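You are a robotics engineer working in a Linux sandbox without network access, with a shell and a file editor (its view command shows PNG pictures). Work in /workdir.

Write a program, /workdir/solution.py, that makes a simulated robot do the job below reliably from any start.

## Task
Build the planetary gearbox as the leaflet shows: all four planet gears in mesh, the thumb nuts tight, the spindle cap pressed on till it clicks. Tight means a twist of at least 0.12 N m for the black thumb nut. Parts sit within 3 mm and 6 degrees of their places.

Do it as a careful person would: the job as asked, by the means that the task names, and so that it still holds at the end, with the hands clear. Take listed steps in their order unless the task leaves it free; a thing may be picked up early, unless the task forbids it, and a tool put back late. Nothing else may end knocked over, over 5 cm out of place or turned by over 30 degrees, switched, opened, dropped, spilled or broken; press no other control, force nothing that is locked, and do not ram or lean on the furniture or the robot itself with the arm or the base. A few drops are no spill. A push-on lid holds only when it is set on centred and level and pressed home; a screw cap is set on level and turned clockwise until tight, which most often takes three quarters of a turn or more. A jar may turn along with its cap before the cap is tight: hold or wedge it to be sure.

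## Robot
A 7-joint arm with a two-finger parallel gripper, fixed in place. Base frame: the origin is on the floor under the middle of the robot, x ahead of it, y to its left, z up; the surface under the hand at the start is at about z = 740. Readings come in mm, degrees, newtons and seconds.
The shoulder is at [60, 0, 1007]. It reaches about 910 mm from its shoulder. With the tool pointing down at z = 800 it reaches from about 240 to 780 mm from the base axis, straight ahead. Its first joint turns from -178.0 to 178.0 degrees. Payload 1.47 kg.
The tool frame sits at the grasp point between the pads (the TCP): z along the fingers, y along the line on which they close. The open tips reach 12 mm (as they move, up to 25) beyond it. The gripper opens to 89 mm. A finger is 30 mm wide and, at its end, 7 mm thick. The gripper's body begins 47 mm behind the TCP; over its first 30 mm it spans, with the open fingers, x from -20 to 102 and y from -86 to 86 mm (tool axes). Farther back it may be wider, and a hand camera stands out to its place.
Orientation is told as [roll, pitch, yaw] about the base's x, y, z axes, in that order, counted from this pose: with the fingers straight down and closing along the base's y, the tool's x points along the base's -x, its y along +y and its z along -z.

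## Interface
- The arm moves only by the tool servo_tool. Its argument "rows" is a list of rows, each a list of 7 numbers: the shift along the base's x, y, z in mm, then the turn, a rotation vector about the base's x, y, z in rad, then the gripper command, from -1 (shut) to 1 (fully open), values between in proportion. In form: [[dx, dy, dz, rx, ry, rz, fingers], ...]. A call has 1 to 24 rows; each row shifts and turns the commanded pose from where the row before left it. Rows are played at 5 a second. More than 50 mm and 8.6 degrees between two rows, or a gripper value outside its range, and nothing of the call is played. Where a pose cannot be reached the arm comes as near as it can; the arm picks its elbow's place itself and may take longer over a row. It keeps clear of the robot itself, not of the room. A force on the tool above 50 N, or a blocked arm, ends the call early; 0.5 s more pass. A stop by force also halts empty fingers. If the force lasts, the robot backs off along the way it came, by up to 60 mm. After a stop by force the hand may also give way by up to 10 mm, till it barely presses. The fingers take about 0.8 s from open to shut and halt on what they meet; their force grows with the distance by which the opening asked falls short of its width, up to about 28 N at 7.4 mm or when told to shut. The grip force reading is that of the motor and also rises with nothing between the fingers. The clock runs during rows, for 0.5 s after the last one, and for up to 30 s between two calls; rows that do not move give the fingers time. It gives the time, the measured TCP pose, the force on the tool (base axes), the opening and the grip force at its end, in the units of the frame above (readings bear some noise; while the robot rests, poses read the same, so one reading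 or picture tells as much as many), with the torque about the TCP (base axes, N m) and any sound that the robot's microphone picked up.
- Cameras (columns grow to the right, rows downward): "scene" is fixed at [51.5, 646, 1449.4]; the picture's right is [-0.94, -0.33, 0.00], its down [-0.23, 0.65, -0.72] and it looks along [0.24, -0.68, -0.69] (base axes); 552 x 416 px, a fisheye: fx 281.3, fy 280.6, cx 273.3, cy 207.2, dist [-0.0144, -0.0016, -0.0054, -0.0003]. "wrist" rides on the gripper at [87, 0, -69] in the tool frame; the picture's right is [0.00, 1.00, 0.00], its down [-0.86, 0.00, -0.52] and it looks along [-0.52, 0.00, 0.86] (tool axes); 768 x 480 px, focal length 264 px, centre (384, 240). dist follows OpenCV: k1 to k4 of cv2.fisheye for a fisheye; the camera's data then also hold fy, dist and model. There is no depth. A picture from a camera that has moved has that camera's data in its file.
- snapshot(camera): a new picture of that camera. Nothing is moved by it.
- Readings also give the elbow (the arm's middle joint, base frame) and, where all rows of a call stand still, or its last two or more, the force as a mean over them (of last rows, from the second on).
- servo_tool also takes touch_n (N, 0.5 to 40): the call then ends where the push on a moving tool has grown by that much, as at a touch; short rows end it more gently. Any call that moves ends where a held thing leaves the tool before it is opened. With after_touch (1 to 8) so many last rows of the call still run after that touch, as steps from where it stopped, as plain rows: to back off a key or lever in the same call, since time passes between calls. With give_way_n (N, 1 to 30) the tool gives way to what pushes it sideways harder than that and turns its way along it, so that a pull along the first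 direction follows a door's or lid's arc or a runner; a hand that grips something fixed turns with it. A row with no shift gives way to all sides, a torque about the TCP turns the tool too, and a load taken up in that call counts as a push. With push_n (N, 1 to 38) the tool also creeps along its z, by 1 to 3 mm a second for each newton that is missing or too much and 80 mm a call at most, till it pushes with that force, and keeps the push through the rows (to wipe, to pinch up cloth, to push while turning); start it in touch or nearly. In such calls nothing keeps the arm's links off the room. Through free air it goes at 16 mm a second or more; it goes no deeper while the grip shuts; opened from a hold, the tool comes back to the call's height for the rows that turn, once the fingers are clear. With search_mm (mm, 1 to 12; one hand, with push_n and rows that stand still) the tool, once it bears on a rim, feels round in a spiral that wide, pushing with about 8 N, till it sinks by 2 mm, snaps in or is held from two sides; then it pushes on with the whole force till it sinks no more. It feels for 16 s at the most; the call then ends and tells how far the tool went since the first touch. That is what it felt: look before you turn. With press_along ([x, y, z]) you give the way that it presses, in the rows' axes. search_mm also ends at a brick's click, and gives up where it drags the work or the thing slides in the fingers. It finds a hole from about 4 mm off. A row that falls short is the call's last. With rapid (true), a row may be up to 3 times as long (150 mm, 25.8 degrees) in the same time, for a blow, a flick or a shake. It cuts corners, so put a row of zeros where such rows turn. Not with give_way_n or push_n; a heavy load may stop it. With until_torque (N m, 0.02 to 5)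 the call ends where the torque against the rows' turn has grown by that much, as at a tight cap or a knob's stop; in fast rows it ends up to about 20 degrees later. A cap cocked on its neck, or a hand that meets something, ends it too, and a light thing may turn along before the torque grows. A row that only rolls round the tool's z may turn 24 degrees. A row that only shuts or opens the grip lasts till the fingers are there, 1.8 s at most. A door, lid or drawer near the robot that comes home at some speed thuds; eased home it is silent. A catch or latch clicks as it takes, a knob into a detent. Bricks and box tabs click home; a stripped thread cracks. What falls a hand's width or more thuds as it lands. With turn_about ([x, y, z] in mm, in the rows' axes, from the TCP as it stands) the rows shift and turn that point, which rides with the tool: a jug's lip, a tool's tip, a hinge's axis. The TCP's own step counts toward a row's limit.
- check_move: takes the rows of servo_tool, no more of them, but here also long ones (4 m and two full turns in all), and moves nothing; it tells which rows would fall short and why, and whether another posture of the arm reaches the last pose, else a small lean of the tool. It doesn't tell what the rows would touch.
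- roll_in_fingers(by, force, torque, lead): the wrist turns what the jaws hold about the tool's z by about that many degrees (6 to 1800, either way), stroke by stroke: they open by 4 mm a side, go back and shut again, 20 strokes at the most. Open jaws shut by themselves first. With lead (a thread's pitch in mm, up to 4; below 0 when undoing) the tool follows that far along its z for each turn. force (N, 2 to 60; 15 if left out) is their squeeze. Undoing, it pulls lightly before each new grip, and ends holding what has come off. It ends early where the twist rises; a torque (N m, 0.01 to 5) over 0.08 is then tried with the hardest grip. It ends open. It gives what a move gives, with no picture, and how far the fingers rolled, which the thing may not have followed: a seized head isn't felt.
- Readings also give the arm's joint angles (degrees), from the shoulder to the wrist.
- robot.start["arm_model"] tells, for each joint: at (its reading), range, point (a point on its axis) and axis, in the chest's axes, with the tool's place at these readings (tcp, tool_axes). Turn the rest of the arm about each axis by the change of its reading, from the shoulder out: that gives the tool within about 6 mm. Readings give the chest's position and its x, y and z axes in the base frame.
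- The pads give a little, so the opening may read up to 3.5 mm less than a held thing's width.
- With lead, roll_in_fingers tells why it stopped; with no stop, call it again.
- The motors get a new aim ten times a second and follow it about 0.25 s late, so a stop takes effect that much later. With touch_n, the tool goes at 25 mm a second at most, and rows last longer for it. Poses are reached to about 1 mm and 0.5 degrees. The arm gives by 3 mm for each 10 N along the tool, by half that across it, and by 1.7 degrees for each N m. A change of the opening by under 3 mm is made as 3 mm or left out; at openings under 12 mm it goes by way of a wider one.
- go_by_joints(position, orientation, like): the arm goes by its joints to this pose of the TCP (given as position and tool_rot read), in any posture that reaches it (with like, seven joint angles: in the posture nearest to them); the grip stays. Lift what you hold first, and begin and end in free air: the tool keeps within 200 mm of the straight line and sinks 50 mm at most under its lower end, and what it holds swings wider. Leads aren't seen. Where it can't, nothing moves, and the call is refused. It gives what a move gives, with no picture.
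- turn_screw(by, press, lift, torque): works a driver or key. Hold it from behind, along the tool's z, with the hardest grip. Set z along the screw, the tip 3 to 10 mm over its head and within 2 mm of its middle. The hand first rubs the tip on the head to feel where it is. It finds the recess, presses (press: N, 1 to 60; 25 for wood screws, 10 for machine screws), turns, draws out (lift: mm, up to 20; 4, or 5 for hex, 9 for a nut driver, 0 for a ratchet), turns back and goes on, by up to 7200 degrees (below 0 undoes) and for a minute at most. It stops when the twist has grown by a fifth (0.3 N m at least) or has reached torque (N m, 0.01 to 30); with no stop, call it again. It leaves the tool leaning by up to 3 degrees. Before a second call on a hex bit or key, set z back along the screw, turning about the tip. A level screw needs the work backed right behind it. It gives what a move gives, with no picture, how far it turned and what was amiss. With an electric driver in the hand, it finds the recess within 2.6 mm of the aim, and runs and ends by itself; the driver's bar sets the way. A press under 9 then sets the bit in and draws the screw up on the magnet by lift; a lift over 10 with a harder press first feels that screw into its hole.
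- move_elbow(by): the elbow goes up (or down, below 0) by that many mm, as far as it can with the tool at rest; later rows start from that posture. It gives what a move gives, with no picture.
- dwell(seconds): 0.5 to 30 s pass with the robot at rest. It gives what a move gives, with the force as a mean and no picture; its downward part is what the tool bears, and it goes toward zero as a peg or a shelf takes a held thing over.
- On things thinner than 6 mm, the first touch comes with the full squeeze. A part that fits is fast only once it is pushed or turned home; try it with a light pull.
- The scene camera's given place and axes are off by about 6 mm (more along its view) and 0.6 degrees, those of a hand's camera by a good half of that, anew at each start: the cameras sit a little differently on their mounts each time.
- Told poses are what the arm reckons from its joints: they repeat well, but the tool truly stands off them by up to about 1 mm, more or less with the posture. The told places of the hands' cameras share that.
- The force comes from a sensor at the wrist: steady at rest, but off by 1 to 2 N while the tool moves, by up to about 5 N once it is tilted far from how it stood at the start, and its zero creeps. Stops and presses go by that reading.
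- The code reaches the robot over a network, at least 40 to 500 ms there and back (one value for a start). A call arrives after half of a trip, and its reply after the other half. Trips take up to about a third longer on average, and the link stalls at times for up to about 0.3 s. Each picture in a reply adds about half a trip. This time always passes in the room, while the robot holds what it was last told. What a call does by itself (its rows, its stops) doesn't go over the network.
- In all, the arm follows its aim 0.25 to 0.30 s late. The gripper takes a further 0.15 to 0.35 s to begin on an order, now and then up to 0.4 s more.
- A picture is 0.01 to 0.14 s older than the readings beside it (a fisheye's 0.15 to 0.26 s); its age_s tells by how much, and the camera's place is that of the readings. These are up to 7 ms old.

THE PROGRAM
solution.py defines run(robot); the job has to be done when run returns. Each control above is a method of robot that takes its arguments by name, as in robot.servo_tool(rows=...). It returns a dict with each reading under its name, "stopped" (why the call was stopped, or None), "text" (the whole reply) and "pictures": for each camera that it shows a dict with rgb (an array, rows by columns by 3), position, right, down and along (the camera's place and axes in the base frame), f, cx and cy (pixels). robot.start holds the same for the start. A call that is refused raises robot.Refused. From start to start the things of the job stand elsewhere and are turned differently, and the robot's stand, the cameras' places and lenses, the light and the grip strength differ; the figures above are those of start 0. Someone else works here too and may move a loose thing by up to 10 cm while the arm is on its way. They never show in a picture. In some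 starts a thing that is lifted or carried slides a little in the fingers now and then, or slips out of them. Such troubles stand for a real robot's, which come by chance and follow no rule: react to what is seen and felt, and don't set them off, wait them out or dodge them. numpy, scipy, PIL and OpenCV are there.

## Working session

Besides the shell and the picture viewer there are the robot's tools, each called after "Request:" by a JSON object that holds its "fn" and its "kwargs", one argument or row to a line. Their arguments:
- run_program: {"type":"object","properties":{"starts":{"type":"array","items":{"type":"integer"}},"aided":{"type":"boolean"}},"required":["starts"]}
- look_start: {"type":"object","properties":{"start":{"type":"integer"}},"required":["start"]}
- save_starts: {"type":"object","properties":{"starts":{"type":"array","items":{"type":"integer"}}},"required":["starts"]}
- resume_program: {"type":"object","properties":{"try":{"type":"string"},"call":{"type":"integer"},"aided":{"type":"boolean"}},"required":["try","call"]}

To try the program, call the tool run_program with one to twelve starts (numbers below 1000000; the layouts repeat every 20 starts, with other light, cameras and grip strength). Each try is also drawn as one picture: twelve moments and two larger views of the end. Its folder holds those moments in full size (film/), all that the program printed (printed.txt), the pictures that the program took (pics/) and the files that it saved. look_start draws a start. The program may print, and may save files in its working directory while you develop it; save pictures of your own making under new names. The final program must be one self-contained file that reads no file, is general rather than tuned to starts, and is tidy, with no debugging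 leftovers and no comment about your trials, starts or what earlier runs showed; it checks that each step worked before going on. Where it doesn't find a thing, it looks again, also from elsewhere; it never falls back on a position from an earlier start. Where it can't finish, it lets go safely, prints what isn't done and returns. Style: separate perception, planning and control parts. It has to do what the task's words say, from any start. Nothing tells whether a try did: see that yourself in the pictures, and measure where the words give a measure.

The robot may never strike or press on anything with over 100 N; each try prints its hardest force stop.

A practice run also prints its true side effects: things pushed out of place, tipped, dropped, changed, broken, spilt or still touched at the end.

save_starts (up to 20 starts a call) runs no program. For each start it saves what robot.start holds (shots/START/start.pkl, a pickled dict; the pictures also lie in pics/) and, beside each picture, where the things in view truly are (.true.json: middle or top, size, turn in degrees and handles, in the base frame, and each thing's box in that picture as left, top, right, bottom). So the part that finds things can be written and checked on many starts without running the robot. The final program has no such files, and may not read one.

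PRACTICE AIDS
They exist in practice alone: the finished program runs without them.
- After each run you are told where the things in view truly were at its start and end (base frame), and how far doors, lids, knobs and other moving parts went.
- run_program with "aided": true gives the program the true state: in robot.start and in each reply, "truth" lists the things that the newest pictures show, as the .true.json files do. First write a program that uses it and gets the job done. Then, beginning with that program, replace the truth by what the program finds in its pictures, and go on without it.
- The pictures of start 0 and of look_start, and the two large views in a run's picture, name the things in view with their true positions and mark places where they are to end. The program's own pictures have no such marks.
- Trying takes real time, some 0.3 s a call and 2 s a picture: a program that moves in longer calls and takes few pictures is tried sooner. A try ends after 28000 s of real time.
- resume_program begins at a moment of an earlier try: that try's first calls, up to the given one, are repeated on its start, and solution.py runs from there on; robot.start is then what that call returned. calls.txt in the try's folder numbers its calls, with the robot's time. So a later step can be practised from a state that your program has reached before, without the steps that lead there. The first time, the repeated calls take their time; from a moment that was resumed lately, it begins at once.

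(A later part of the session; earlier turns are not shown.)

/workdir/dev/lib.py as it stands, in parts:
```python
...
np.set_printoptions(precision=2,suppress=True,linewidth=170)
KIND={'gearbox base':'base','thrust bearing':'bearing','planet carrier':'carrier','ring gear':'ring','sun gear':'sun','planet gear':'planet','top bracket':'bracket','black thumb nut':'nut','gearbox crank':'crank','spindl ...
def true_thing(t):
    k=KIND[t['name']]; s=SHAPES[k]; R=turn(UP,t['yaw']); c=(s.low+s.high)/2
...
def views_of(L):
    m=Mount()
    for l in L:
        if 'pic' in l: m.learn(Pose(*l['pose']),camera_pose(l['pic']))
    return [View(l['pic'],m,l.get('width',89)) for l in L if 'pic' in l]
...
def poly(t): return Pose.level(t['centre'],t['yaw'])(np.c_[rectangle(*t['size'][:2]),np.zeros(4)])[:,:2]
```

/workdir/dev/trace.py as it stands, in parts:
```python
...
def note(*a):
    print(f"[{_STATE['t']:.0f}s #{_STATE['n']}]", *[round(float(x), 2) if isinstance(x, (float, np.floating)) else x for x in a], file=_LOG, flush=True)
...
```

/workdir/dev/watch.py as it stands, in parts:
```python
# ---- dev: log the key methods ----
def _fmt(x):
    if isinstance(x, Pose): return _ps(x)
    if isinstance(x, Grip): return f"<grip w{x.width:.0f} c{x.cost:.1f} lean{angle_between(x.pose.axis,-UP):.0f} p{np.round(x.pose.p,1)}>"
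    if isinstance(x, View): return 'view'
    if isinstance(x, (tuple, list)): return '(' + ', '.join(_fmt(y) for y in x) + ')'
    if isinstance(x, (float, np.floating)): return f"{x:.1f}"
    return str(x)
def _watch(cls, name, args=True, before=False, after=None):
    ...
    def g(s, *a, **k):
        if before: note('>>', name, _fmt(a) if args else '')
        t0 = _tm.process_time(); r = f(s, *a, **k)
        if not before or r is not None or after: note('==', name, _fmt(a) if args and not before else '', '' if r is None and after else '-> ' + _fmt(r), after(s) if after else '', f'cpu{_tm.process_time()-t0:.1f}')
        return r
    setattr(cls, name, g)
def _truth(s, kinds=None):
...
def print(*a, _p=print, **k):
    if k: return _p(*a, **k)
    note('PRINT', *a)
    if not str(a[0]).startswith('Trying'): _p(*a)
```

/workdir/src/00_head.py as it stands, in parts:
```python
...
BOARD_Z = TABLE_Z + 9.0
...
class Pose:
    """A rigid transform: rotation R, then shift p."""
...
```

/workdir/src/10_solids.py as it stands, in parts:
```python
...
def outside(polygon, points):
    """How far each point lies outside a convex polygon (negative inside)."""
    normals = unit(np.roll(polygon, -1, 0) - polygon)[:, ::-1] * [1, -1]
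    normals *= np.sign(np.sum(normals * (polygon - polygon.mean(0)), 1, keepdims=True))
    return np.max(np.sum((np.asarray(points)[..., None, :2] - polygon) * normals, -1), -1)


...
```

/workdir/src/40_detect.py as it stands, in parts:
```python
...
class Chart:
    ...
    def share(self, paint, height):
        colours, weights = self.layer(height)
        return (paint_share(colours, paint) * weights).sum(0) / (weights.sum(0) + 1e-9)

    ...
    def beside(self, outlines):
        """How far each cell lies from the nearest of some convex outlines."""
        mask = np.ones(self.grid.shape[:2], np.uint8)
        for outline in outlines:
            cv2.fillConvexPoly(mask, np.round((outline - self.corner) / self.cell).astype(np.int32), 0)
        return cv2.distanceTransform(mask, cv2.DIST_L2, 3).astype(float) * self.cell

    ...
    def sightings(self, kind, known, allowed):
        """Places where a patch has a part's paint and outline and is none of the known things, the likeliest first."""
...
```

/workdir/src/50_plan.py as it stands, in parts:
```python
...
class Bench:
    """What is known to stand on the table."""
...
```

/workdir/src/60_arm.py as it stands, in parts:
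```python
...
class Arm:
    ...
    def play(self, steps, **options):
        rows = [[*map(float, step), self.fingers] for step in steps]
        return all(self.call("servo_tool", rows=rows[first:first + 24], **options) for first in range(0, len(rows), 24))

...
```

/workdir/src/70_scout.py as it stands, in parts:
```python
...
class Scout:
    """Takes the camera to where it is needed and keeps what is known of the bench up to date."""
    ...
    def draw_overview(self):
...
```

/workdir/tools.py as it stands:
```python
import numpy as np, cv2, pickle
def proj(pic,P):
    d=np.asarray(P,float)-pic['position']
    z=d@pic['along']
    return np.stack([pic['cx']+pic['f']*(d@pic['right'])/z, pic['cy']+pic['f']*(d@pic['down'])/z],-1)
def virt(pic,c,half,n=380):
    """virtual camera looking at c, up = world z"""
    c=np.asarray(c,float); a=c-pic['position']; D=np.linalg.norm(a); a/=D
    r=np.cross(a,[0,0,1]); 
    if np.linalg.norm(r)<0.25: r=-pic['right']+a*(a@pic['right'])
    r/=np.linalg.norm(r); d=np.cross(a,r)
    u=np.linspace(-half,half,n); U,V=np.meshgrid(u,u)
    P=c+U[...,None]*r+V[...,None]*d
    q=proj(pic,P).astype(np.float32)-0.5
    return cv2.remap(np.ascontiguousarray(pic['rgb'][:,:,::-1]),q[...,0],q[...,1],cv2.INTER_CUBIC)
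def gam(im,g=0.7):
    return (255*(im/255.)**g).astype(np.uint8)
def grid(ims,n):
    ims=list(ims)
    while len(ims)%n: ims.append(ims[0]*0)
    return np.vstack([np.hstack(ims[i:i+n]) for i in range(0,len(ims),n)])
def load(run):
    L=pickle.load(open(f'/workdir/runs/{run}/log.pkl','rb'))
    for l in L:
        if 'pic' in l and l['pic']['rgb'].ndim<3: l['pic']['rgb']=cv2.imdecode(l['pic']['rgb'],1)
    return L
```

Request:
{"fn": "run_program", "kwargs": {
  "starts": [41,42,45,47,48,50,53,55,56,57,58,59],
  "aided": true
}}

```text
start 41: the program ran to its end; ended at 140 s after 93 calls; force stops 0; side effects: none; picture: runs/014_start41/film.png
truly, at the start (base frame, mm): gearbox base middle [546.0, 335.0, 778.0], turned -137.0 degrees; thrust bearing middle [390.0, 408.0, 759.0], turned -41.0 degrees; planet carrier middle [457.0, 540.0, 761.0], turned -23.0 degrees; ring gear middle [284.0, 643.0, 767.0], turned 77.0 degrees; sun gear middle [304.0, 460.0, 770.0], turned -110.0 degrees; planet gear middle [217.0, 531.0, 760.0], turned 35.0 degrees; planet gear middle [261.0, 489.0, 760.0], turned 142.0 degrees; planet gear middle [623.0, 133.0, 760.0], turned 142.0 degrees; planet gear middle [761.0, 11.0, 756.0], turned -152.0 degrees; top bracket middle [785.0, 177.0, 753.0], turned -37.0 degrees; gearbox crank middle [689.0, 270.0, 765.0], turned -37.0 degrees; black thumb nut middle [622.0, 255.0, 756.0], turned -65.0 degrees; black thumb nut middle [577.0, 217.0, 750.0], turned 102.0 degrees; black thumb nut middle [701.0, 71.0, 756.0], turned -146.0 degrees; spindle cap middle [734.0, 52.0, 756.0], turned -37.0 degrees; gear board middle [370.0, 530.0, 750.0], turned -41.0 degrees
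truly, at the end (base frame, mm): gearbox base middle [546.0, 335.0, 778.0], turned -137.0 degrees; thrust bearing middle [546.0, 335.0, 753.0], turned -78.0 degrees; planet carrier middle [457.0, 540.0, 761.0], turned -23.0 degrees; ring gear middle [284.0, 643.0, 767.0], turned 77.0 degrees; sun gear middle [304.0, 460.0, 770.0], turned -110.0 degrees; planet gear middle [217.0, 531.0, 760.0], turned 35.0 degrees; planet gear middle [261.0, 489.0, 760.0], turned 142.0 degrees; planet gear middle [623.0, 133.0, 760.0], turned 142.0 degrees; top bracket middle [785.0, 177.0, 753.0], turned -37.0 degrees; gearbox crank middle [689.0, 270.0, 765.0], turned -37.0 degrees; black thumb nut middle [622.0, 255.0, 756.0], turned -65.0 degrees; black thumb nut middle [577.0, 217.0, 750.0], turned 102.0 degrees; cover board middle [712.0, 171.0, 744.0], turned -37.0 degrees; gear board middle [370.0, 530.0, 750.0], turned -41.0 degrees; gearbox leaflet middle [771.0, 533.0, 873.0], turned -31.0 degrees
CRASH nch.base.pose.p[:2]) < 80))
                                                                                                                                 ^^^^
NameError: name 'KIND' is not defined

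start 42: the program ran to its end; ended at 158 s after 93 calls; force stops 0; side effects: none; picture: runs/014_start42/film.png
truly, at the start (base frame, mm): gearbox base middle [345.0, 288.0, 778.0], turned 93.0 degrees; thrust bearing middle [201.0, 344.0, 759.0], turned -45.0 degrees; planet carrier middle [247.0, 444.0, 761.0], turned -55.0 degrees; ring gear middle [161.0, 599.0, 768.0], turned 110.0 degrees; sun gear middle [157.0, 391.0, 770.0], turned -45.0 degrees; planet gear middle [29.0, 499.0, 756.0], turned -30.0 degrees; planet gear middle [119.0, 428.0, 760.0], turned 102.0 degrees; planet gear middle [436.0, 138.0, 760.0], turned -74.0 degrees; planet gear middle [465.0, 87.0, 760.0], turned 124.0 degrees; top bracket middle [619.0, 133.0, 753.0], turned -42.0 degrees; gearbox crank middle [551.0, 200.0, 765.0], turned -95.0 degrees; black thumb nut middle [483.0, 168.0, 756.0], turned 31.0 degrees; black thumb nut middle [525.0, 103.0, 756.0], turned 51.0 degrees; black thumb nut middle [511.0, 55.0, 756.0], turned -42.0 degrees; spindle cap middle [579.0, 17.0, 756.0], turned 178.0 degrees; gear board middle [191.0, 468.0, 750.0], turned -45.0 degrees
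truly, at the end (base frame, mm): gearbox base middle [345.0, 288.0, 778.0], turned 93.0 degrees; thrust bearing middle [345.0, 289.0, 753.0], turned -54.0 degrees; planet carrier middle [248.0, 444.0, 761.0], turned -55.0 degrees; ring gear middle [161.0, 599.0, 768.0], turned 111.0 degrees; sun gear middle [157.0, 391.0, 770.0], turned -45.0 degrees; planet gear middle [29.0, 498.0, 756.0], turned -30.0 degrees; planet gear middle [119.0, 428.0, 760.0], turned 102.0 degrees; planet gear middle [436.0, 138.0, 760.0], turned -74.0 degrees; planet gear middle [465.0, 87.0, 760.0], turned 124.0 degrees; top bracket middle [619.0, 133.0, 753.0], turned -42.0 degrees; gearbox crank middle [551.0, 200.0, 765.0], turned -95.0 degrees; black thumb nut middle [483.0, 168.0, 756.0], turned 31.0 degrees; black thumb nut middle [525.0, 103.0, 756.0], turned 51.0 degrees; black thumb nut middle [511.0, 55.0, 756.0], turned -42.0 degrees; spindle cap middle [579.0, 17.0, 756.0], turned 178.0 degrees; gear board middle [191.0, 467.0, 750.0], turned -45.0 degrees
CRASH nch.base.pose.p[:2]) < 80))
                                                                                                                                 ^^^^
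NameError: name 'KIND' is not defined

start 45: the program ran to its end; ended at 155 s after 93 calls; force stops 0; side effects: none; picture: runs/014_start45/film.png
truly, at the start (base frame, mm): gearbox base middle [403.0, 268.0, 778.0], turned -15.0 degrees; thrust bearing middle [221.0, 314.0, 759.0], turned -40.0 degrees; planet carrier middle [286.0, 367.0, 761.0], turned 157.0 degrees; ring gear middle [140.0, 526.0, 768.0], turned -74.0 degrees; sun gear middle [172.0, 357.0, 770.0], turned -40.0 degrees; planet gear middle [75.0, 436.0, 760.0], turned -40.0 degrees; planet gear middle [123.0, 396.0, 760.0], turned -40.0 degrees; planet gear middle [579.0, 64.0, 760.0], turned -66.0 degrees; planet gear middle [642.0, 28.0, 760.0], turned -103.0 degrees; top bracket middle [667.0, 108.0, 753.0], turned -34.0 degrees; gearbox crank middle [591.0, 167.0, 765.0], turned -75.0 degrees; black thumb nut middle [459.0, 61.0, 756.0], turned 12.0 degrees; black thumb nut middle [515.0, 26.0, 756.0], turned -52.0 degrees; black thumb nut middle [571.0, 15.0, 756.0], turned -34.0 degrees; spindle cap middle [623.0, -20.0, 756.0], turned -34.0 degrees; gear board middle [199.0, 436.0, 750.0], turned -40.0 degrees
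truly, at the end (base frame, mm): gearbox base middle [403.0, 268.0, 778.0], turned -15.0 degrees; thrust bearing middle [403.0, 269.0, 753.0], turned -85.0 degrees; planet carrier middle [286.0, 367.0, 761.0], turned 157.0 degrees; ring gear middle [140.0, 526.0, 768.0], turned -74.0 degrees; sun gear middle [172.0, 357.0, 770.0], turned -40.0 degrees; planet gear middle [75.0, 436.0, 760.0], turned -40.0 degrees; planet gear middle [123.0, 396.0, 760.0], turned -40.0 degrees; planet gear middle [579.0, 64.0, 760.0], turned -66.0 degrees; planet gear middle [642.0, 28.0, 760.0], turned -103.0 degrees; top bracket middle [667.0, 108.0, 753.0], turned -34.0 degrees; gearbox crank middle [591.0, 167.0, 765.0], turned -75.0 degrees; black thumb nut middle [459.0, 61.0, 756.0], turned 12.0 degrees; black thumb nut middle [515.0, 26.0, 756.0], turned -52.0 degrees; black thumb nut middle [571.0, 15.0, 756.0], turned -34.0 degrees; spindle cap middle [623.0, -20.0, 756.0], turned -34.0 degrees; gearbox leaflet middle [616.0, 455.0, 873.0], turned -39.0 degrees
CRASH nch.base.pose.p[:2]) < 80))
                                                                                                                                 ^^^^
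NameError: name 'KIND' is not defined

start 47: the program ran to its end; ended at 163 s after 108 calls; force stops 0; side effects: none; picture: runs/014_start47/film.png
truly, at the start (base frame, mm): gearbox base middle [406.0, -99.0, 778.0], turned 84.0 degrees; thrust bearing middle [342.0, 50.0, 759.0], turned -86.0 degrees; planet carrier middle [483.0, 24.0, 760.0], turned 76.0 degrees; ring gear middle [519.0, 262.0, 766.0], turned -162.0 degrees; sun gear middle [320.0, 104.0, 770.0], turned -67.0 degrees; planet gear middle [347.0, 280.0, 757.0], turned 82.0 degrees; planet gear middle [313.0, 159.0, 760.0], turned -116.0 degrees; planet gear middle [298.0, -224.0, 752.0], turned 96.0 degrees; planet gear middle [355.0, -276.0, 760.0], turned 151.0 degrees; top bracket middle [489.0, -381.0, 753.0], turned -90.0 degrees; gearbox crank middle [485.0, -257.0, 765.0], turned 121.0 degrees; black thumb nut middle [414.0, -209.0, 756.0], turned -127.0 degrees; black thumb nut middle [323.0, -420.0, 751.0], turned -41.0 degrees; black thumb nut middle [362.0, -365.0, 756.0], turned 85.0 degrees; spindle cap middle [391.0, -422.0, 756.0], turned -27.0 degrees; cover board middle [440.0, -327.0, 744.0], turned -90.0 degrees
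truly, at the end (base frame, mm): gearbox base middle [406.0, -99.0, 778.0], turned 84.0 degrees; thrust bearing middle [405.0, -99.0, 753.0], turned 50.0 degrees; planet carrier middle [483.0, 24.0, 760.0], turned 76.0 degrees; ring gear middle [519.0, 262.0, 766.0], turned -162.0 degrees; sun gear middle [320.0, 104.0, 770.0], turned -67.0 degrees; planet gear middle [347.0, 280.0, 757.0], turned 82.0 degrees; planet gear middle [313.0, 159.0, 760.0], turned -116.0 degrees; planet gear middle [298.0, -224.0, 752.0], turned 96.0 degrees; planet gear middle [355.0, -276.0, 760.0], turned 151.0 degrees; top bracket middle [489.0, -381.0, 753.0], turned -90.0 degrees; gearbox crank middle [485.0, -257.0, 765.0], turned 121.0 degrees; black thumb nut middle [414.0, -209.0, 756.0], turned -127.0 degrees; black thumb nut middle [323.0, -420.0, 751.0], turned -41.0 degrees; black thumb nut middle [362.0, -365.0, 756.0], turned 85.0 degrees; cover board middle [440.0, -327.0, 744.0], turned -90.0 degrees; gear board middle [415.0, 151.0, 750.0], turned -86.0 degrees
CRASH nch.base.pose.p[:2]) < 80))
                                                                                                                                 ^^^^
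NameError: name 'KIND' is not defined

start 48: the program ran to its end; ended at 135 s after 94 calls; force stops 0; side effects: none; picture: runs/014_start48/film.png
truly, at the start (base frame, mm): gearbox base middle [441.0, -41.0, 778.0], turned 85.0 degrees; thrust bearing middle [328.0, 111.0, 759.0], turned -94.0 degrees; planet carrier middle [464.0, 171.0, 761.0], turned 76.0 degrees; ring gear middle [444.0, 319.0, 768.0], turned -21.0 degrees; sun gear middle [335.0, 176.0, 770.0], turned -94.0 degrees; planet gear middle [343.0, 301.0, 760.0], turned -94.0 degrees; planet gear middle [338.0, 239.0, 760.0], turned -94.0 degrees; planet gear middle [386.0, -155.0, 757.0], turned 167.0 degrees; planet gear middle [336.0, -176.0, 760.0], turned -86.0 degrees; top bracket middle [479.0, -345.0, 753.0], turned -90.0 degrees; gearbox crank middle [513.0, -230.0, 765.0], turned 46.0 degrees; black thumb nut middle [436.0, -166.0, 756.0], turned -128.0 degrees; black thumb nut middle [307.0, -223.0, 752.0], turned 90.0 degrees; black thumb nut middle [388.0, -342.0, 756.0], turned 163.0 degrees; spindle cap middle [348.0, -380.0, 756.0], turned -90.0 degrees; cover board middle [430.0, -290.0, 744.0], turned -90.0 degrees
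truly, at the end (base frame, mm): gearbox base middle [441.0, -41.0, 778.0], turned 85.0 degrees; thrust bearing middle [441.0, -40.0, 753.0], turned -130.0 degrees; planet carrier middle [464.0, 171.0, 761.0], turned 76.0 degrees; ring gear middle [444.0, 319.0, 768.0], turned -21.0 degrees; sun gear middle [335.0, 176.0, 770.0], turned -94.0 degrees; planet gear middle [343.0, 301.0, 760.0], turned -94.0 degrees; planet gear middle [338.0, 239.0, 760.0], turned -94.0 degrees; planet gear middle [386.0, -155.0, 757.0], turned 167.0 degrees; planet gear middle [336.0, -176.0, 760.0], turned -86.0 degrees; top bracket middle [479.0, -345.0, 753.0], turned -90.0 degrees; gearbox crank middle [513.0, -230.0, 765.0], turned 46.0 degrees; black thumb nut middle [436.0, -166.0, 756.0], turned -128.0 degrees; black thumb nut middle [307.0, -223.0, 752.0], turned 90.0 degrees; black thumb nut middle [388.0, -342.0, 756.0], turned 163.0 degrees; spindle cap middle [348.0, -380.0, 756.0], turned -90.0 degrees; gearbox leaflet middle [705.0, -107.0, 873.0], turned -94.0 degrees
CRASH nch.base.pose.p[:2]) < 80))
                                                                                                                                 ^^^^
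NameError: name 'KIND' is not defined

start 50: the program ran to its end; ended at 145 s after 93 calls; force stops 0; side effects: none; picture: runs/014_start50/film.png
truly, at the start (base frame, mm): gearbox base middle [549.0, 305.0, 778.0], turned -38.0 degrees; thrust bearing middle [327.0, 384.0, 759.0], turned -48.0 degrees; planet carrier middle [448.0, 448.0, 760.0], turned -65.0 degrees; ring gear middle [293.0, 629.0, 768.0], turned 102.0 degrees; sun gear middle [331.0, 306.0, 761.0], turned 80.0 degrees; planet gear middle [193.0, 504.0, 760.0], turned -4.0 degrees; planet gear middle [213.0, 557.0, 760.0], turned 58.0 degrees; planet gear middle [612.0, 134.0, 760.0], turned -175.0 degrees; planet gear middle [558.0, 62.0, 752.0], turned -52.0 degrees; top bracket middle [759.0, 130.0, 753.0], turned -45.0 degrees; gearbox crank middle [652.0, 200.0, 765.0], turned -111.0 degrees; black thumb nut middle [580.0, 189.0, 756.0], turned -147.0 degrees; black thumb nut middle [709.0, -33.0, 749.0], turned -156.0 degrees; black thumb nut middle [648.0, 57.0, 756.0], turned -45.0 degrees; spindle cap middle [719.0, 35.0, 756.0], turned -49.0 degrees; cover board middle [686.0, 134.0, 744.0], turned -45.0 degrees
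truly, at the end (base frame, mm): gearbox base middle [549.0, 305.0, 778.0], turned -38.0 degrees; thrust bearing middle [549.0, 305.0, 753.0], turned -50.0 degrees; planet carrier middle [448.0, 448.0, 760.0], turned -66.0 degrees; ring gear middle [293.0, 629.0, 768.0], turned 102.0 degrees; sun gear middle [331.0, 306.0, 761.0], turned 80.0 degrees; planet gear middle [193.0, 504.0, 760.0], turned -4.0 degrees; planet gear middle [213.0, 557.0, 760.0], turned 58.0 degrees; planet gear middle [612.0, 134.0, 760.0], turned -175.0 degrees; planet gear middle [558.0, 62.0, 752.0], turned -52.0 degrees; top bracket middle [759.0, 130.0, 753.0], turned -45.0 degrees; gearbox crank middle [652.0, 200.0, 765.0], turned -111.0 degrees; black thumb nut middle [580.0, 189.0, 756.0], turned -147.0 degrees; black thumb nut middle [709.0, -33.0, 749.0], turned -156.0 degrees; black thumb nut middle [648.0, 57.0, 756.0], turned -45.0 degrees; spindle cap middle [719.0, 35.0, 756.0], turned -49.0 degrees; gearbox leaflet middle [755.0, 441.0, 873.0], turned -42.0 degrees
CRASH nch.base.pose.p[:2]) < 80))
                                                                                                                                 ^^^^
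NameError: name 'KIND' is not defined

start 53: the program ran to its end; ended at 174 s after 94 calls; force stops 0; side effects: none; picture: runs/014_start53/film.png
truly, at the start (base frame, mm): gearbox base middle [503.0, 229.0, 778.0], turned -34.0 degrees; thrust bearing middle [291.0, 252.0, 759.0], turned -47.0 degrees; planet carrier middle [362.0, 289.0, 761.0], turned 178.0 degrees; ring gear middle [304.0, 534.0, 766.0], turned -21.0 degrees; sun gear middle [248.0, 301.0, 770.0], turned -47.0 degrees; planet gear middle [115.0, 401.0, 757.0], turned 88.0 degrees; planet gear middle [203.0, 346.0, 760.0], turned -47.0 degrees; planet gear middle [561.0, -21.0, 760.0], turned -131.0 degrees; planet gear middle [725.0, -124.0, 756.0], turned 87.0 degrees; top bracket middle [735.0, 12.0, 753.0], turned -41.0 degrees; gearbox crank middle [631.0, 40.0, 765.0], turned -142.0 degrees; black thumb nut middle [556.0, 65.0, 756.0], turned -123.0 degrees; black thumb nut middle [588.0, 156.0, 747.0], turned -12.0 degrees; black thumb nut middle [669.0, -58.0, 756.0], turned 17.0 degrees; spindle cap middle [676.0, -110.0, 756.0], turned -41.0 degrees; gear board middle [284.0, 376.0, 750.0], turned -47.0 degrees
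truly, at the end (base frame, mm): gearbox base middle [503.0, 229.0, 778.0], turned -34.0 degrees; thrust bearing middle [503.0, 229.0, 753.0], turned -41.0 degrees; planet carrier middle [362.0, 289.0, 761.0], turned 178.0 degrees; ring gear middle [304.0, 534.0, 766.0], turned -21.0 degrees; sun gear middle [248.0, 301.0, 770.0], turned -47.0 degrees; planet gear middle [203.0, 346.0, 760.0], turned -47.0 degrees; planet gear middle [561.0, -21.0, 760.0], turned -131.0 degrees; planet gear middle [725.0, -124.0, 756.0], turned 87.0 degrees; top bracket middle [735.0, 12.0, 753.0], turned -41.0 degrees; gearbox crank middle [631.0, 40.0, 765.0], turned -142.0 degrees; black thumb nut middle [556.0, 65.0, 756.0], turned -123.0 degrees; black thumb nut middle [588.0, 156.0, 747.0], turned -12.0 degrees; black thumb nut middle [669.0, -58.0, 756.0], turned 17.0 degrees; spindle cap middle [676.0, -110.0, 756.0], turned -41.0 degrees; gearbox leaflet middle [685.0, 358.0, 873.0], turned -49.0 degrees; gear board middle [284.0, 376.0, 750.0], turned -47.0 degrees
CRASH nch.base.pose.p[:2]) < 80))
                                                                                                                                 ^^^^
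NameError: name 'KIND' is not defined

start 55: the program ran to its end; ended at 187 s after 104 calls; force stops 0; side effects: none; picture: runs/014_start55/film.png
truly, at the start (base frame, mm): gearbox base middle [369.0, 257.0, 778.0], turned -2.0 degrees; thrust bearing middle [235.0, 337.0, 759.0], turned -44.0 degrees; planet carrier middle [279.0, 446.0, 761.0], turned 166.0 degrees; ring gear middle [123.0, 547.0, 768.0], turned 53.0 degrees; sun gear middle [71.0, 378.0, 752.0], turned -24.0 degrees; planet gear middle [176.0, 333.0, 756.0], turned 136.0 degrees; planet gear middle [232.0, 508.0, 760.0], turned -112.0 degrees; planet gear middle [434.0, 74.0, 756.0], turned 62.0 degrees; planet gear middle [568.0, -61.0, 756.0], turned -132.0 degrees; top bracket middle [653.0, 95.0, 753.0], turned -45.0 degrees; gearbox crank middle [585.0, 201.0, 765.0], turned 141.0 degrees; black thumb nut middle [650.0, -18.0, 751.0], turned 40.0 degrees; black thumb nut middle [535.0, 113.0, 756.0], turned -45.0 degrees; black thumb nut middle [542.0, 43.0, 756.0], turned -27.0 degrees; spindle cap middle [585.0, -23.0, 756.0], turned -45.0 degrees; gear board middle [223.0, 460.0, 750.0], turned -44.0 degrees
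truly, at the end (base frame, mm): gearbox base middle [369.0, 257.0, 778.0], turned -2.0 degrees; thrust bearing middle [369.0, 257.0, 753.0], turned -70.0 degrees; planet carrier middle [279.0, 446.0, 761.0], turned 166.0 degrees; ring gear middle [123.0, 547.0, 768.0], turned 53.0 degrees; sun gear middle [71.0, 378.0, 752.0], turned -24.0 degrees; planet gear middle [176.0, 333.0, 756.0], turned 136.0 degrees; planet gear middle [232.0, 508.0, 760.0], turned -112.0 degrees; planet gear middle [434.0, 74.0, 756.0], turned 62.0 degrees; planet gear middle [568.0, -61.0, 756.0], turned -132.0 degrees; gearbox crank middle [556.0, 155.0, 765.0], turned -171.0 degrees; black thumb nut middle [535.0, 113.0, 756.0], turned -45.0 degrees; spindle cap middle [585.0, -23.0, 756.0], turned -45.0 degrees; gear board middle [223.0, 460.0, 750.0], turned -44.0 degrees; cover board middle [580.0, 99.0, 744.0], turned -45.0 degrees; gearbox leaflet middle [623.0, 408.0, 873.0], turned -44.0 degrees
CRASH nch.base.pose.p[:2]) < 80))
                                                                                                                                 ^^^^
NameError: name 'KIND' is not defined

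start 56: the program ran to its end; ended at 139 s after 93 calls; force stops 0; side effects: none; picture: runs/014_start56/film.png
truly, at the start (base frame, mm): gearbox base middle [523.0, 373.0, 778.0], turned 130.0 degrees; thrust bearing middle [311.0, 395.0, 759.0], turned -46.0 degrees; planet carrier middle [368.0, 481.0, 761.0], turned 147.0 degrees; ring gear middle [321.0, 677.0, 765.0], turned -42.0 degrees; sun gear middle [268.0, 443.0, 770.0], turned -46.0 degrees; planet gear middle [264.0, 595.0, 760.0], turned 20.0 degrees; planet gear middle [533.0, 136.0, 760.0], turned 62.0 degrees; planet gear middle [634.0, 139.0, 760.0], turned 155.0 degrees; top bracket middle [724.0, 165.0, 753.0], turned -45.0 degrees; gearbox crank middle [651.0, 225.0, 765.0], turned 62.0 degrees; black thumb nut middle [655.0, 34.0, 756.0], turned -18.0 degrees; black thumb nut middle [607.0, 297.0, 756.0], turned 4.0 degrees; black thumb nut middle [612.0, 92.0, 756.0], turned -45.0 degrees; spindle cap middle [692.0, 80.0, 756.0], turned 61.0 degrees; cover board middle [651.0, 170.0, 744.0], turned -45.0 degrees; gear board middle [303.0, 519.0, 750.0], turned -46.0 degrees
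truly, at the end (base frame, mm): gearbox base middle [523.0, 373.0, 778.0], turned 130.0 degrees; thrust bearing middle [523.0, 373.0, 753.0], turned -62.0 degrees; planet carrier middle [368.0, 481.0, 761.0], turned 147.0 degrees; ring gear middle [321.0, 677.0, 765.0], turned -42.0 degrees; sun gear middle [267.0, 443.0, 770.0], turned -46.0 degrees; planet gear middle [132.0, 548.0, 751.0], turned 114.0 degrees; planet gear middle [264.0, 595.0, 760.0], turned 20.0 degrees; planet gear middle [533.0, 136.0, 760.0], turned 62.0 degrees; planet gear middle [634.0, 139.0, 760.0], turned 155.0 degrees; top bracket middle [724.0, 165.0, 753.0], turned -45.0 degrees; gearbox crank middle [651.0, 225.0, 765.0], turned 62.0 degrees; black thumb nut middle [655.0, 34.0, 756.0], turned -18.0 degrees; black thumb nut middle [607.0, 297.0, 756.0], turned 4.0 degrees; black thumb nut middle [612.0, 92.0, 756.0], turned -45.0 degrees; spindle cap middle [692.0, 80.0, 756.0], turned 61.0 degrees; gearbox leaflet middle [651.0, 534.0, 873.0], turned -50.0 degrees
CRASH nch.base.pose.p[:2]) < 80))
                                                                                                                                 ^^^^
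NameError: name 'KIND' is not defined

start 57: the program ran to its end; ended at 140 s after 94 calls; force stops 0; side effects: none; picture: runs/014_start57/film.png
truly, at the start (base frame, mm): gearbox base middle [398.0, 252.0, 778.0], turned -43.0 degrees; thrust bearing middle [237.0, 329.0, 759.0], turned -45.0 degrees; planet carrier middle [361.0, 385.0, 758.0], turned -46.0 degrees; ring gear middle [241.0, 587.0, 768.0], turned -8.0 degrees; sun gear middle [192.0, 376.0, 770.0], turned -45.0 degrees; planet gear middle [57.0, 474.0, 757.0], turned 90.0 degrees; planet gear middle [146.0, 419.0, 760.0], turned -45.0 degrees; planet gear middle [516.0, 218.0, 757.0], turned -130.0 degrees; planet gear middle [465.0, 106.0, 760.0], turned 110.0 degrees; top bracket middle [660.0, 95.0, 753.0], turned -42.0 degrees; gearbox crank middle [609.0, 203.0, 765.0], turned -151.0 degrees; black thumb nut middle [502.0, 150.0, 756.0], turned -42.0 degrees; black thumb nut middle [568.0, 69.0, 756.0], turned 104.0 degrees; black thumb nut middle [541.0, 20.0, 756.0], turned 34.0 degrees; gear board middle [226.0, 453.0, 750.0], turned -45.0 degrees
truly, at the end (base frame, mm): gearbox base middle [398.0, 252.0, 778.0], turned -43.0 degrees; thrust bearing middle [398.0, 252.0, 753.0], turned -52.0 degrees; planet carrier middle [361.0, 385.0, 758.0], turned -46.0 degrees; ring gear middle [241.0, 587.0, 768.0], turned -8.0 degrees; sun gear middle [192.0, 376.0, 770.0], turned -45.0 degrees; planet gear middle [57.0, 474.0, 757.0], turned 90.0 degrees; planet gear middle [146.0, 419.0, 760.0], turned -45.0 degrees; planet gear middle [516.0, 218.0, 757.0], turned -130.0 degrees; planet gear middle [465.0, 106.0, 760.0], turned 110.0 degrees; top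 bracket middle [660.0, 95.0, 753.0], turned -42.0 degrees; gearbox crank middle [609.0, 203.0, 765.0], turned -151.0 degrees; black thumb nut middle [502.0, 150.0, 756.0], turned -42.0 degrees; black thumb nut middle [568.0, 69.0, 756.0], turned 104.0 degrees; black thumb nut middle [541.0, 20.0, 756.0], turned 34.0 degrees; cover board middle [587.0, 95.0, 744.0], turned -42.0 degrees; gear board middle [226.0, 453.0, 750.0], turned -45.0 degrees
CRASH nch.base.pose.p[:2]) < 80))
                                                                                                                                 ^^^^
NameError: name 'KIND' is not defined

start 58: the program ran to its end; ended at 218 s after 119 calls; force stops 0; side effects: none; picture: runs/014_start58/film.png
truly, at the start (base frame, mm): gearbox base middle [493.0, 295.0, 778.0], turned -5.0 degrees; thrust bearing middle [303.0, 327.0, 759.0], turned -47.0 degrees; planet carrier middle [337.0, 467.0, 761.0], turned -65.0 degrees; ring gear middle [263.0, 571.0, 768.0], turned 101.0 degrees; sun gear middle [273.0, 369.0, 770.0], turned 36.0 degrees; planet gear middle [215.0, 420.0, 760.0], turned -47.0 degrees; planet gear middle [514.0, 111.0, 760.0], turned 161.0 degrees; planet gear middle [549.0, 46.0, 760.0], turned 77.0 degrees; top bracket middle [724.0, 95.0, 753.0], turned -45.0 degrees; gearbox crank middle [654.0, 207.0, 765.0], turned 118.0 degrees; black thumb nut middle [588.0, 178.0, 756.0], turned 23.0 degrees; black thumb nut middle [584.0, 85.0, 756.0], turned 97.0 degrees; black thumb nut middle [612.0, 21.0, 756.0], turned -45.0 degrees; spindle cap middle [665.0, 11.0, 756.0], turned -45.0 degrees; gear board middle [296.0, 451.0, 750.0], turned -47.0 degrees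; gearbox leaflet middle [586.0, 540.0, 873.0], turned -45.0 degrees
truly, at the end (base frame, mm): gearbox base middle [493.0, 295.0, 778.0], turned -5.0 degrees; thrust bearing middle [493.0, 295.0, 753.0], turned 10.0 degrees; planet carrier middle [337.0, 467.0, 761.0], turned -65.0 degrees; ring gear middle [263.0, 571.0, 768.0], turned 101.0 degrees; sun gear middle [273.0, 369.0, 770.0], turned 36.0 degrees; planet gear middle [215.0, 420.0, 760.0], turned -47.0 degrees; planet gear middle [514.0, 111.0, 760.0], turned 161.0 degrees; planet gear middle [549.0, 46.0, 760.0], turned 77.0 degrees; top bracket middle [724.0, 95.0, 753.0], turned -45.0 degrees; gearbox crank middle [656.0, 143.0, 765.0], turned 114.0 degrees; black thumb nut middle [588.0, 178.0, 756.0], turned 23.0 degrees; black thumb nut middle [584.0, 85.0, 756.0], turned 97.0 degrees; black thumb nut middle [612.0, 21.0, 756.0], turned -45.0 degrees; spindle cap middle [665.0, 11.0, 756.0], turned -45.0 degrees; gearbox leaflet middle [586.0, 540.0, 873.0], turned -45.0 degrees; gear board middle [296.0, 451.0, 750.0], turned -47.0 degrees
CRASH nch.base.pose.p[:2]) < 80))
                                                                                                                                 ^^^^
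NameError: name 'KIND' is not defined

start 59: the program ran to its end; ended at 229 s after 129 calls; force stops 0; side effects: none; picture: runs/014_start59/film.png
truly, at the start (base frame, mm): gearbox base middle [575.0, 328.0, 778.0], turned -153.0 degrees; thrust bearing middle [368.0, 342.0, 759.0], turned -47.0 degrees; planet carrier middle [373.0, 451.0, 761.0], turned 60.0 degrees; ring gear middle [326.0, 596.0, 768.0], turned -65.0 degrees; sun gear middle [322.0, 361.0, 770.0], turned -24.0 degrees; planet gear middle [239.0, 481.0, 760.0], turned -47.0 degrees; planet gear middle [245.0, 401.0, 753.0], turned 126.0 degrees; planet gear middle [579.0, 103.0, 760.0], turned 35.0 degrees; planet gear middle [636.0, 87.0, 760.0], turned 82.0 degrees; top bracket middle [794.0, 95.0, 753.0], turned -45.0 degrees; gearbox crank middle [757.0, 200.0, 765.0], turned 173.0 degrees; black thumb nut middle [794.0, -18.0, 750.0], turned 30.0 degrees; black thumb nut middle [757.0, 24.0, 756.0], turned 142.0 degrees; black thumb nut middle [701.0, 38.0, 756.0], turned -29.0 degrees; spindle cap middle [718.0, -3.0, 756.0], turned -77.0 degrees; cover board middle [721.0, 99.0, 744.0], turned -45.0 degrees
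truly, at the end (base frame, mm): gearbox base middle [575.0, 328.0, 778.0], turned -153.0 degrees; thrust bearing middle [575.0, 328.0, 753.0], turned -38.0 degrees; planet carrier middle [373.0, 451.0, 761.0], turned 60.0 degrees; ring gear middle [326.0, 596.0, 768.0], turned -65.0 degrees; sun gear middle [322.0, 361.0, 770.0], turned -24.0 degrees; planet gear middle [239.0, 481.0, 760.0], turned -47.0 degrees; planet gear middle [245.0, 401.0, 753.0], turned 126.0 degrees; planet gear middle [579.0, 103.0, 760.0], turned 35.0 degrees; planet gear middle [636.0, 87.0, 760.0], turned 82.0 degrees; top bracket middle [794.0, 95.0, 753.0], turned -45.0 degrees; gearbox crank middle [757.0, 200.0, 765.0], turned 173.0 degrees; black thumb nut middle [794.0, -18.0, 750.0], turned 30.0 degrees; black thumb nut middle [757.0, 24.0, 756.0], turned 142.0 degrees; black thumb nut middle [701.0, 38.0, 756.0], turned -29.0 degrees; spindle cap middle [718.0, -3.0, 756.0], turned -77.0 degrees; gear board middle [362.0, 466.0, 750.0], turned -47.0 degrees
CRASH nch.base.pose.p[:2]) < 80))
                                                                                                                                 ^^^^
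NameError: name 'KIND' is not defined
```

```bash
cd /workdir && python - <<'E'
s=open('dev/watch.py').read()
s=s.replace("def _fmt(x):","KIND={'gearbox base':'base','thrust bearing':'bearing','planet carrier':'carrier','ring gear':'ring','sun gear':'sun','planet gear':'planet','top bracket':'bracket','black thumb nut':'nut','gearbox crank':'crank','spindle cap':'cap'}\ndef _fmt(x):",1)
s=s.replace("""        if not before or r is not None or after: note(""","""        try:
          if not before or r is not None or after: note(""").replace("""f'cpu{_tm.process_time()-t0:.1f}')
""","""f'cpu{_tm.process_time()-t0:.1f}')
        except Exception as e: note('== log failed', name, repr(e))
""")
open('dev/watch.py','w').write(s)
E
for d in runs/014_start*; do echo "${d#runs/014_} $(grep '== inspect' $d/log.txt | sed -E 's/.*inspect \(([a-z]{2,3})[a-z]*,.*-> (None|<.* tilt([0-9]+)\.[0-9] s0\.([0-9]+)>).*/\1:\4/' | tr '\n' ' ')"; done; grep -h "!!" runs/014_start*/log.txt | head; for s in 41 59; do grep -A30 "== choose" runs/014_start$s/log.txt | grep "==" | cut -c1-220; done
```

```text
start41 bas:72 bra:78 cra:77 cap:74 nut:74 nut:71 nut:75 car:78 rin:79 sun:77 pla:70 pla:73 pla:75 pla:73 bea:79 
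start42 bas:74 bra:76 cra:76 cap:77 nut:77 nut:77 nut:76 car:76 rin:80 sun:76 pla:75 pla:75 pla:77 pla:77 bea:80 
start45 bas:65 bra:68 cra:70 cap:67 nut:65 nut:65 nut:67 car:71 rin:75 sun:64 pla:66 pla:65 pla:63 pla:63 bea:71 
start47 bas:77 bra:80 cra:76 cap:78 nut:79 nut:65 nut:76 car:78 rin:79 sun:79 pla:76 pla:77 pla:78 pla:76 bea:82 bea:82 
start48 bas:79 bra:79 cra:78 cap:78 nut:79 nut:69 nut:77 car:80 rin:81 sun:79 pla:76 pla:77 pla:78 pla:77 bea:82 
start50 bas:70 bra:73 cra:73 cap:72 nut:73 nut:66 nut:72 car:74 rin:76 sun:72 pla:70 pla:71 pla:69 pla:71 bea:76 
start53 bas:75 bra:75 cra:74 cap:74 nut:74 nut:73 nut:76 car:78 rin:77 sun:75 pla:70 pla:74 pla:66 pla:73 bea:77 
start55 bas:71 bra:77 cra: cra:74 cap:74 nut:74 nut:75 nut:67 car:80 rin:74 sun:67 pla:65 pla:70 pla:65 pla:74 bea: bea:79 
start56 bas:74 bra:75 cra:74 cap:74 nut:74 nut:74 nut:75 car:79 rin:77 sun:75 pla:73 pla:74 pla:74 pla:75 bea:78 
start57 bas:74 bra:77 cra:72 cap:76 nut:75 nut:77 nut:75 car:75 rin:79 sun:75 pla:74 pla:73 pla:75 pla:74 bea:79 
start58 bas:74 bra:76 cra: cra: cra:75 cap:74 nut:75 nut:74 nut:77 car:80 rin:79 sun:75 pla:63 pla:73 pla:74 pla:73 bea:79 bea:70 
start59 bas:74 bra:75 cra:72 cap:74 nut:70 nut:72 nut:66 car: car: car: car: car: car:78 rin:77 sun:71 pla:62 pla:71 pla:71 pla:72 bea:78 
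[130s #87] !! SETBACK the bearing slipped out of the fingers
[177s #97] !! SETBACK the bearing slipped out of the fingers
[116s #78] == choose (bearing) -> (<bearing p[390.1  408.42 756.05] yaw2.6 tilt0.1 s0.79>, <grip w22 c0.0 lean0 p[ 0.   0.  26.3]>, True)  cpu0.3
[119s #80] == seen bearing [-0.1 -0.3 -0. ] [-0.1 -0.   3.5] s0.76
[125s #85] == check_held   p[ 0.4 -0.  26.8] axis[-0.2  0.2] yaw45.1 s0.74 cpu0.0
[128s #87] == check_held   p[ 0.3  0.  27. ] axis[-0.2  0. ] yaw45.3 s0.74 cpu0.0
[128s #87] == check_built  -> True [('base', [544.9, 335.5], -136.8, 0.77)] cpu0.0
[136s #90] == lower  -> -0.3  cpu0.0
[139s #93] == check_built  -> True [('base', [544.9, 335.3], -136.8, 0.77)] cpu0.0
[139s #93] == seen bearing [ 0.   0.3 -0.4] [-0.5  0.7  0.3] s0.81
[203s #114] == choose (bearing) -> (<bearing p[369.34 342.57 755.55] yaw-0.1 tilt0.1 s0.78>, <grip w22 c0.0 lean0 p[ 0.   0.  26.3]>, True)  cpu0.2
[206s #116] == seen bearing [-0.1 -0.  -0.1] [-0.  -0.   2.4] s0.76
[213s #121] == check_held   p[ 0.1 -0.2 25.9] axis[-0.3  0. ] yaw44.8 s0.74 cpu0.0
[216s #123] == check_held   p[-0.  -0.2 26.1] axis[-0.5 -0. ] yaw44.7 s0.61 cpu0.0
[216s #123] == check_built  -> True [('base', [575.3, 328.3], -153.3, 0.76)] cpu0.0
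[225s #126] == lower  -> -0.1  cpu0.0
[229s #129] == check_built  -> True [('base', [575.3, 328.2], -153.2, 0.76)] cpu0.0
[229s #129] == seen bearing [ 0.3  0.2 -0.5] [-1.4  0.9  0.5] s0.70
```

```bash
cd /workdir && grep "inspect (carr" runs/014_start59/log.txt | cut -c1-120; for s in 47 58; do grep -A22 "== choose" runs/014_start$s/log.txt | head -20 | sed -e "s/ q \[[^]]*\]//" -e "s/servo_tool //" -e "s/'//g"| cut -c1-230; done
```

```text
[89s #50] == inspect (carrier, [602.78 477.17]) -> None  cpu3.6
[97s #54] == inspect (carrier, [618.78 557.17]) -> None  cpu3.5
[118s #66] == inspect (carrier, [802.79 300.86]) -> None  cpu3.5
[135s #76] == inspect (carrier, [669.29 407.36]) -> None  cpu3.8
[144s #80] == inspect (carrier, [715.79 347.36]) -> None  cpu3.6
[155s #86] == inspect (carrier, [376.79 450.86]) -> <carrier p[374.   452.06 748.34] yaw60.3 tilt0.2 s0.78>  cpu1.4
[119s #79] == choose (bearing) -> (<bearing p[342.58  50.71 756.55] yaw0.4 tilt0.1 s0.82>, <grip w22 c0.0 lean0 p[ 0.   0.  26.3]>, True)  cpu0.3
[121s #80]    {n: 4, d: [15.6, 59.3, -7.6]} -> [342.6, 51.6, 842.7] [0.2, 0.1, -164.7] F [0.23, 0.08, 0.19] T [0.05, -0.01, 0.0] w 30.4 0.1   
[121s #81]   snap 39
[121s #81] == seen bearing [-0.1 -0.2 -0. ] [-0.  -0.   0.8] s0.78
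[123s #82]    {n: 3, d: [-0.2, -1.0, -34.8]} -> [342.3, 50.3, 807.9] [0.2, -0.1, -163.7] F [0.1, 0.0, 0.5] T [0.0, 0.02, 0.0] w 30.4 0.0   
[125s #83]    {touch_n: 5, n: 7, d: [0.2, 0.2, -25.0]} -> [342.9, 50.4, 783.1] [0.2, -0.1, -163.7] F [-0.1, -0.3, 0.1] T [0.04, -0.02, 0.0] w 30.4 0.1   
[126s #84]    {n: 2, d: [0.0, 0.0, 0.0]} -> [342.9, 50.4, 783.1] [0.2, -0.1, -163.7] F [-0.05, -0.2, 0.21] T [0.02, -0.01, -0.01] w 22.1 28.3   
[128s #85]    {n: 5, d: [0.0, 0.0, 70.0]} -> [342.5, 50.6, 852.9] [0.2, -0.1, -163.7] F [0.0, -0.1, 0.0] T [0.0, -0.01, -0.02] w 22.1 28.4   
[128s #86]   snap 40
[128s #86] == check_held   p[-0.2 -0.2 26.7] axis[0.2 0.2] yaw15.0 s0.79 cpu0.0
[130s #87]    {n: 9, d: [63.5, -149.9, 1.8]} -> [405.6, -100.3, 854.5] [0.0, 0.3, 174.2] F [0.0, 0.0, -0.1] T [0.02, 0.0, 0.0] w 0.0 23.0 {stopped in row 8: the held thing left the tool; the commanded pose is now the measured one}
[130s #87] !! SETBACK the bearing slipped out of the fingers
[130s #87] PRINT Trying again: the bearing slipped out of the fingers.
[131s #88]    {n: 2, d: [0.0, 0.0, 5.0]} -> [405.9, -100.2, 860.0] [0.0, 0.4, 174.3] F [0.0, -0.2, 0.0] T [0.02, -0.02, -0.01] w 0.0 22.2   
[131s #88] >> find (bearing, [ 405.51 -100.07  827.76])
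[133s #89]    {n: 4, d: [-24.4, 7.1, 70.0]} -> [381.1, -93.0, 929.5] [-0.1, -0.1, 163.9] F [-0.51, 0.01, 0.39] T [0.02, -0.02, 0.0] w 88.9 0.0   
[133s #90]   snap 41
[135s #91]    {n: 5, d: [34.3, -7.2, -79.5]} -> [415.2, -100.2, 849.8] [0.2, -0.1, 155.5] F [0.41, -0.31, -0.16] T [0.0, -0.05, -0.01] w 88.9 0.2   
[135s #92]   snap 42
[137s #93]    {n: 5, d: [-45.1, -100.2, 0.2]} -> [369.9, -200.6, 850.0] [-0.2, 0.1, 155.6] F [-0.27, -0.72, 0.07] T [0.02, -0.02, -0.01] w 88.9 0.0   
[164s #89] == choose (bearing) -> (<bearing p[303.1  327.37 756.27] yaw-3.2 tilt0.9 s0.79>, <grip w22 c0.0 lean0 p[ 0.   0.  26.3]>, True)  cpu0.2
[166s #90]    {n: 4, d: [57.5, -12.3, -7.5]} -> [302.4, 327.5, 842.7] [0.8, 0.5, -123.1] F [0.61, 0.14, -0.56] T [-0.05, 0.0, 0.0] w 30.2 0.2   
[166s #91]   snap 44
[166s #91] == seen bearing [-0.3 -0.1 -0. ] [-0.   0.  -1.8] s0.78
[168s #92]    {n: 3, d: [-0.4, -0.1, -35.1]} -> [301.7, 327.4, 807.0] [0.8, 0.3, -124.9] F [-0.1, 0.2, -0.4] T [-0.02, -0.02, 0.0] w 30.2 0.1   
[170s #93]    {touch_n: 5, n: 6, d: [0.7, -0.0, -24.4]} -> [302.0, 327.5, 782.2] [0.8, 0.3, -124.9] F [-0.1, 0.3, -0.1] T [-0.05, -0.01, 0.01] w 30.2 0.1   
[172s #94]    {n: 2, d: [0.0, 0.0, 0.0]} -> [302.0, 327.4, 782.3] [0.8, 0.3, -124.9] F [0.02, 0.17, -0.17] T [-0.03, -0.01, 0.01] w 22.0 28.3   
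[174s #95]    {n: 4, d: [0.0, 0.0, 46.6]} -> [302.6, 327.4, 829.1] [0.8, 0.3, -124.9] F [0.0, 0.1, -0.5] T [-0.01, -0.01, 0.0] w 22.0 27.7   
[174s #96]   snap 45
[174s #96] == check_held   p[ 0.2 -0.  26.4] axis[0.3 0.2] yaw60.1 s0.74 cpu0.0
[177s #97]    {n: 9, d: [190.0, -32.5, 25.3]} -> [492.8, 294.3, 856.9] [0.2, 0.3, -154.9] F [0.2, 0.0, -0.3] T [-0.02, 0.02, 0.0] w 0.0 20.4 {stopped in row 7: the held thing left the tool; the commanded pose is now the measured o
[177s #97] !! SETBACK the bearing slipped out of the fingers
[177s #97] PRINT Trying again: the bearing slipped out of the fingers.
[178s #98]    {n: 2, d: [0.0, 0.0, 5.0]} -> [492.9, 294.3, 861.8] [0.2, 0.3, -154.8] F [-0.1, 0.1, -0.3] T [-0.01, -0.01, 0.0] w 0.0 20.2   
[178s #98] >> find (bearing, [493.17 294.39 830.51])
[180s #99]    {n: 4, d: [-20.4, -14.0, 68.2]} -> [472.6, 280.6, 930.8] [0.0, 0.2, -146.0] F [-0.44, 0.03, 0.14] T [-0.01, 0.05, 0.01] w 88.9 0.1   
[180s #100]   snap 46
[182s #101]    {n: 5, d: [-25.9, -19.2, -80.8]} -> [446.5, 261.4, 849.5] [0.0, -0.3, -139.2] F [0.31, 0.4, -0.52] T [-0.06, 0.04, 0.0] w 88.9 0.0   
[182s #102]   snap 47
[185s #103]    {n: 5, d: [-71.7, 83.3, 0.5]} -> [374.9, 344.5, 850.0] [0.0, 0.1, -139.1] F [0.0, 0.64, -0.21] T [-0.06, 0.04, 0.0] w 88.9 0.0   
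```

```bash
cd /workdir && cat > tmp/t12.py <<'E'
exec(open('/workdir/dev/lib.py').read())
import re
ims=[]
for s in (41,42,45,47,48,50,53,55,56,57,58,59):
    L=load(f'014_start{s}'); V=views_of(L); txt=open(f'runs/014_start{s}/log.txt').read()
    e=[np.array(eval(x)) for x in re.findall(r'array\((\[[^\]]*\])\)',[l for l in txt.splitlines() if '== find_base' in l][0])]
    V[0].mount.error=Pose(e[0],Rotation.from_rotvec(np.radians(e[1])).as_matrix())
    bench=Bench(); sc=Scout(None,None,bench); sc.overviews=V[:4]; sc.draw_overview()
    T={(t['name'],tuple(t['centre'])):t for l in L[:4] for t in l['truth']}
    ch=sc.overview; allowed=ch.beside([bench.leaflet])>10
    lf=[t for t in T.values() if 'leaflet' in t['name']]
    out=f"{s} leaf short by {outside(bench.leaflet,poly(lf[0])).round() if lf else ''} "
    for k in ('carrier','bearing','nut','bracket'):
        x=ch.sightings(k,[],allowed); tr=[t['centre'][:2] for t in T.values() if KIND.get(t['name'])==k]
        out+=f"{k} {[int(min(np.linalg.norm(y-c) for c in tr)) for y in x[:4]]} "
    print(out)
    if s==59:
        a=(ch.share('pale',BOARD_Z+7)*255).astype(np.uint8); cv2.polylines(a,[((bench.leaflet-ch.corner)/2).astype(np.int32)],True,128); cv2.imwrite('tmp/a.png',np.hstack([cv2.resize(a,(480,480)),cv2.resize(V[0].rgb[:,:,1],(768,480))]))
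E
python tmp/t12.py
```

```text
41 leaf short by  carrier [1, 489, 149, 163] bearing [332, 0, 314] nut [0, 3, 1, 114] bracket [14, 223, 439, 381] 
42 leaf short by  carrier [0, 483, 558, 570] bearing [378, 374, 2] nut [0, 1, 2, 396] bracket [14, 484, 176, 285] 
45 leaf short by  carrier [2, 458, 438, 540] bearing [1, 398, 389, 527] nut [2, 381, 3, 2] bracket [14, 465, 163, 233] 
47 leaf short by [23. 19. 19. 30.] carrier [1, 406, 166, 344] bearing [0, 349, 333] nut [1, 1, 2, 178] bracket [15, 407, 203, 510] 
48 leaf short by [26. 14. 29. 35.] carrier [1, 515, 195, 491] bearing [1, 385] nut [2, 1, 3, 89] bracket [14, 497, 152, 839] 
50 leaf short by  carrier [2, 432, 122, 442] bearing [371, 370, 1, 180] nut [1, 2, 0, 160] bracket [13, 445, 136, 427] 
53 leaf short by [ 16.  16. -45.  48.] carrier [1, 461, 215, 426] bearing [0, 396, 402, 535] nut [2, 0, 5, 166] bracket [15, 463, 504, 135] 
55 leaf short by  carrier [1, 511, 162, 497] bearing [369, 2, 61] nut [1, 1, 2, 289] bracket [15, 513, 455, 112] 
56 leaf short by  carrier [0, 473, 378, 467] bearing [379, 1, 376, 236] nut [1, 2, 1, 135] bracket [14, 154, 473, 548] 
57 leaf short by  carrier [0, 415, 139, 401] bearing [1, 401, 390, 236] nut [0, 0, 0, 409] bracket [12, 409, 450, 145] 
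58 leaf short by  carrier [0, 488, 536, 152] bearing [0, 366, 236] nut [0, 0, 1, 174] bracket [13, 250, 702, 368] 
59 leaf short by  carrier [231, 552, 555, 267] bearing [1, 426, 355, 375] nut [1, 1, 3, 961] bracket [13, 432, 154, 567] 
```

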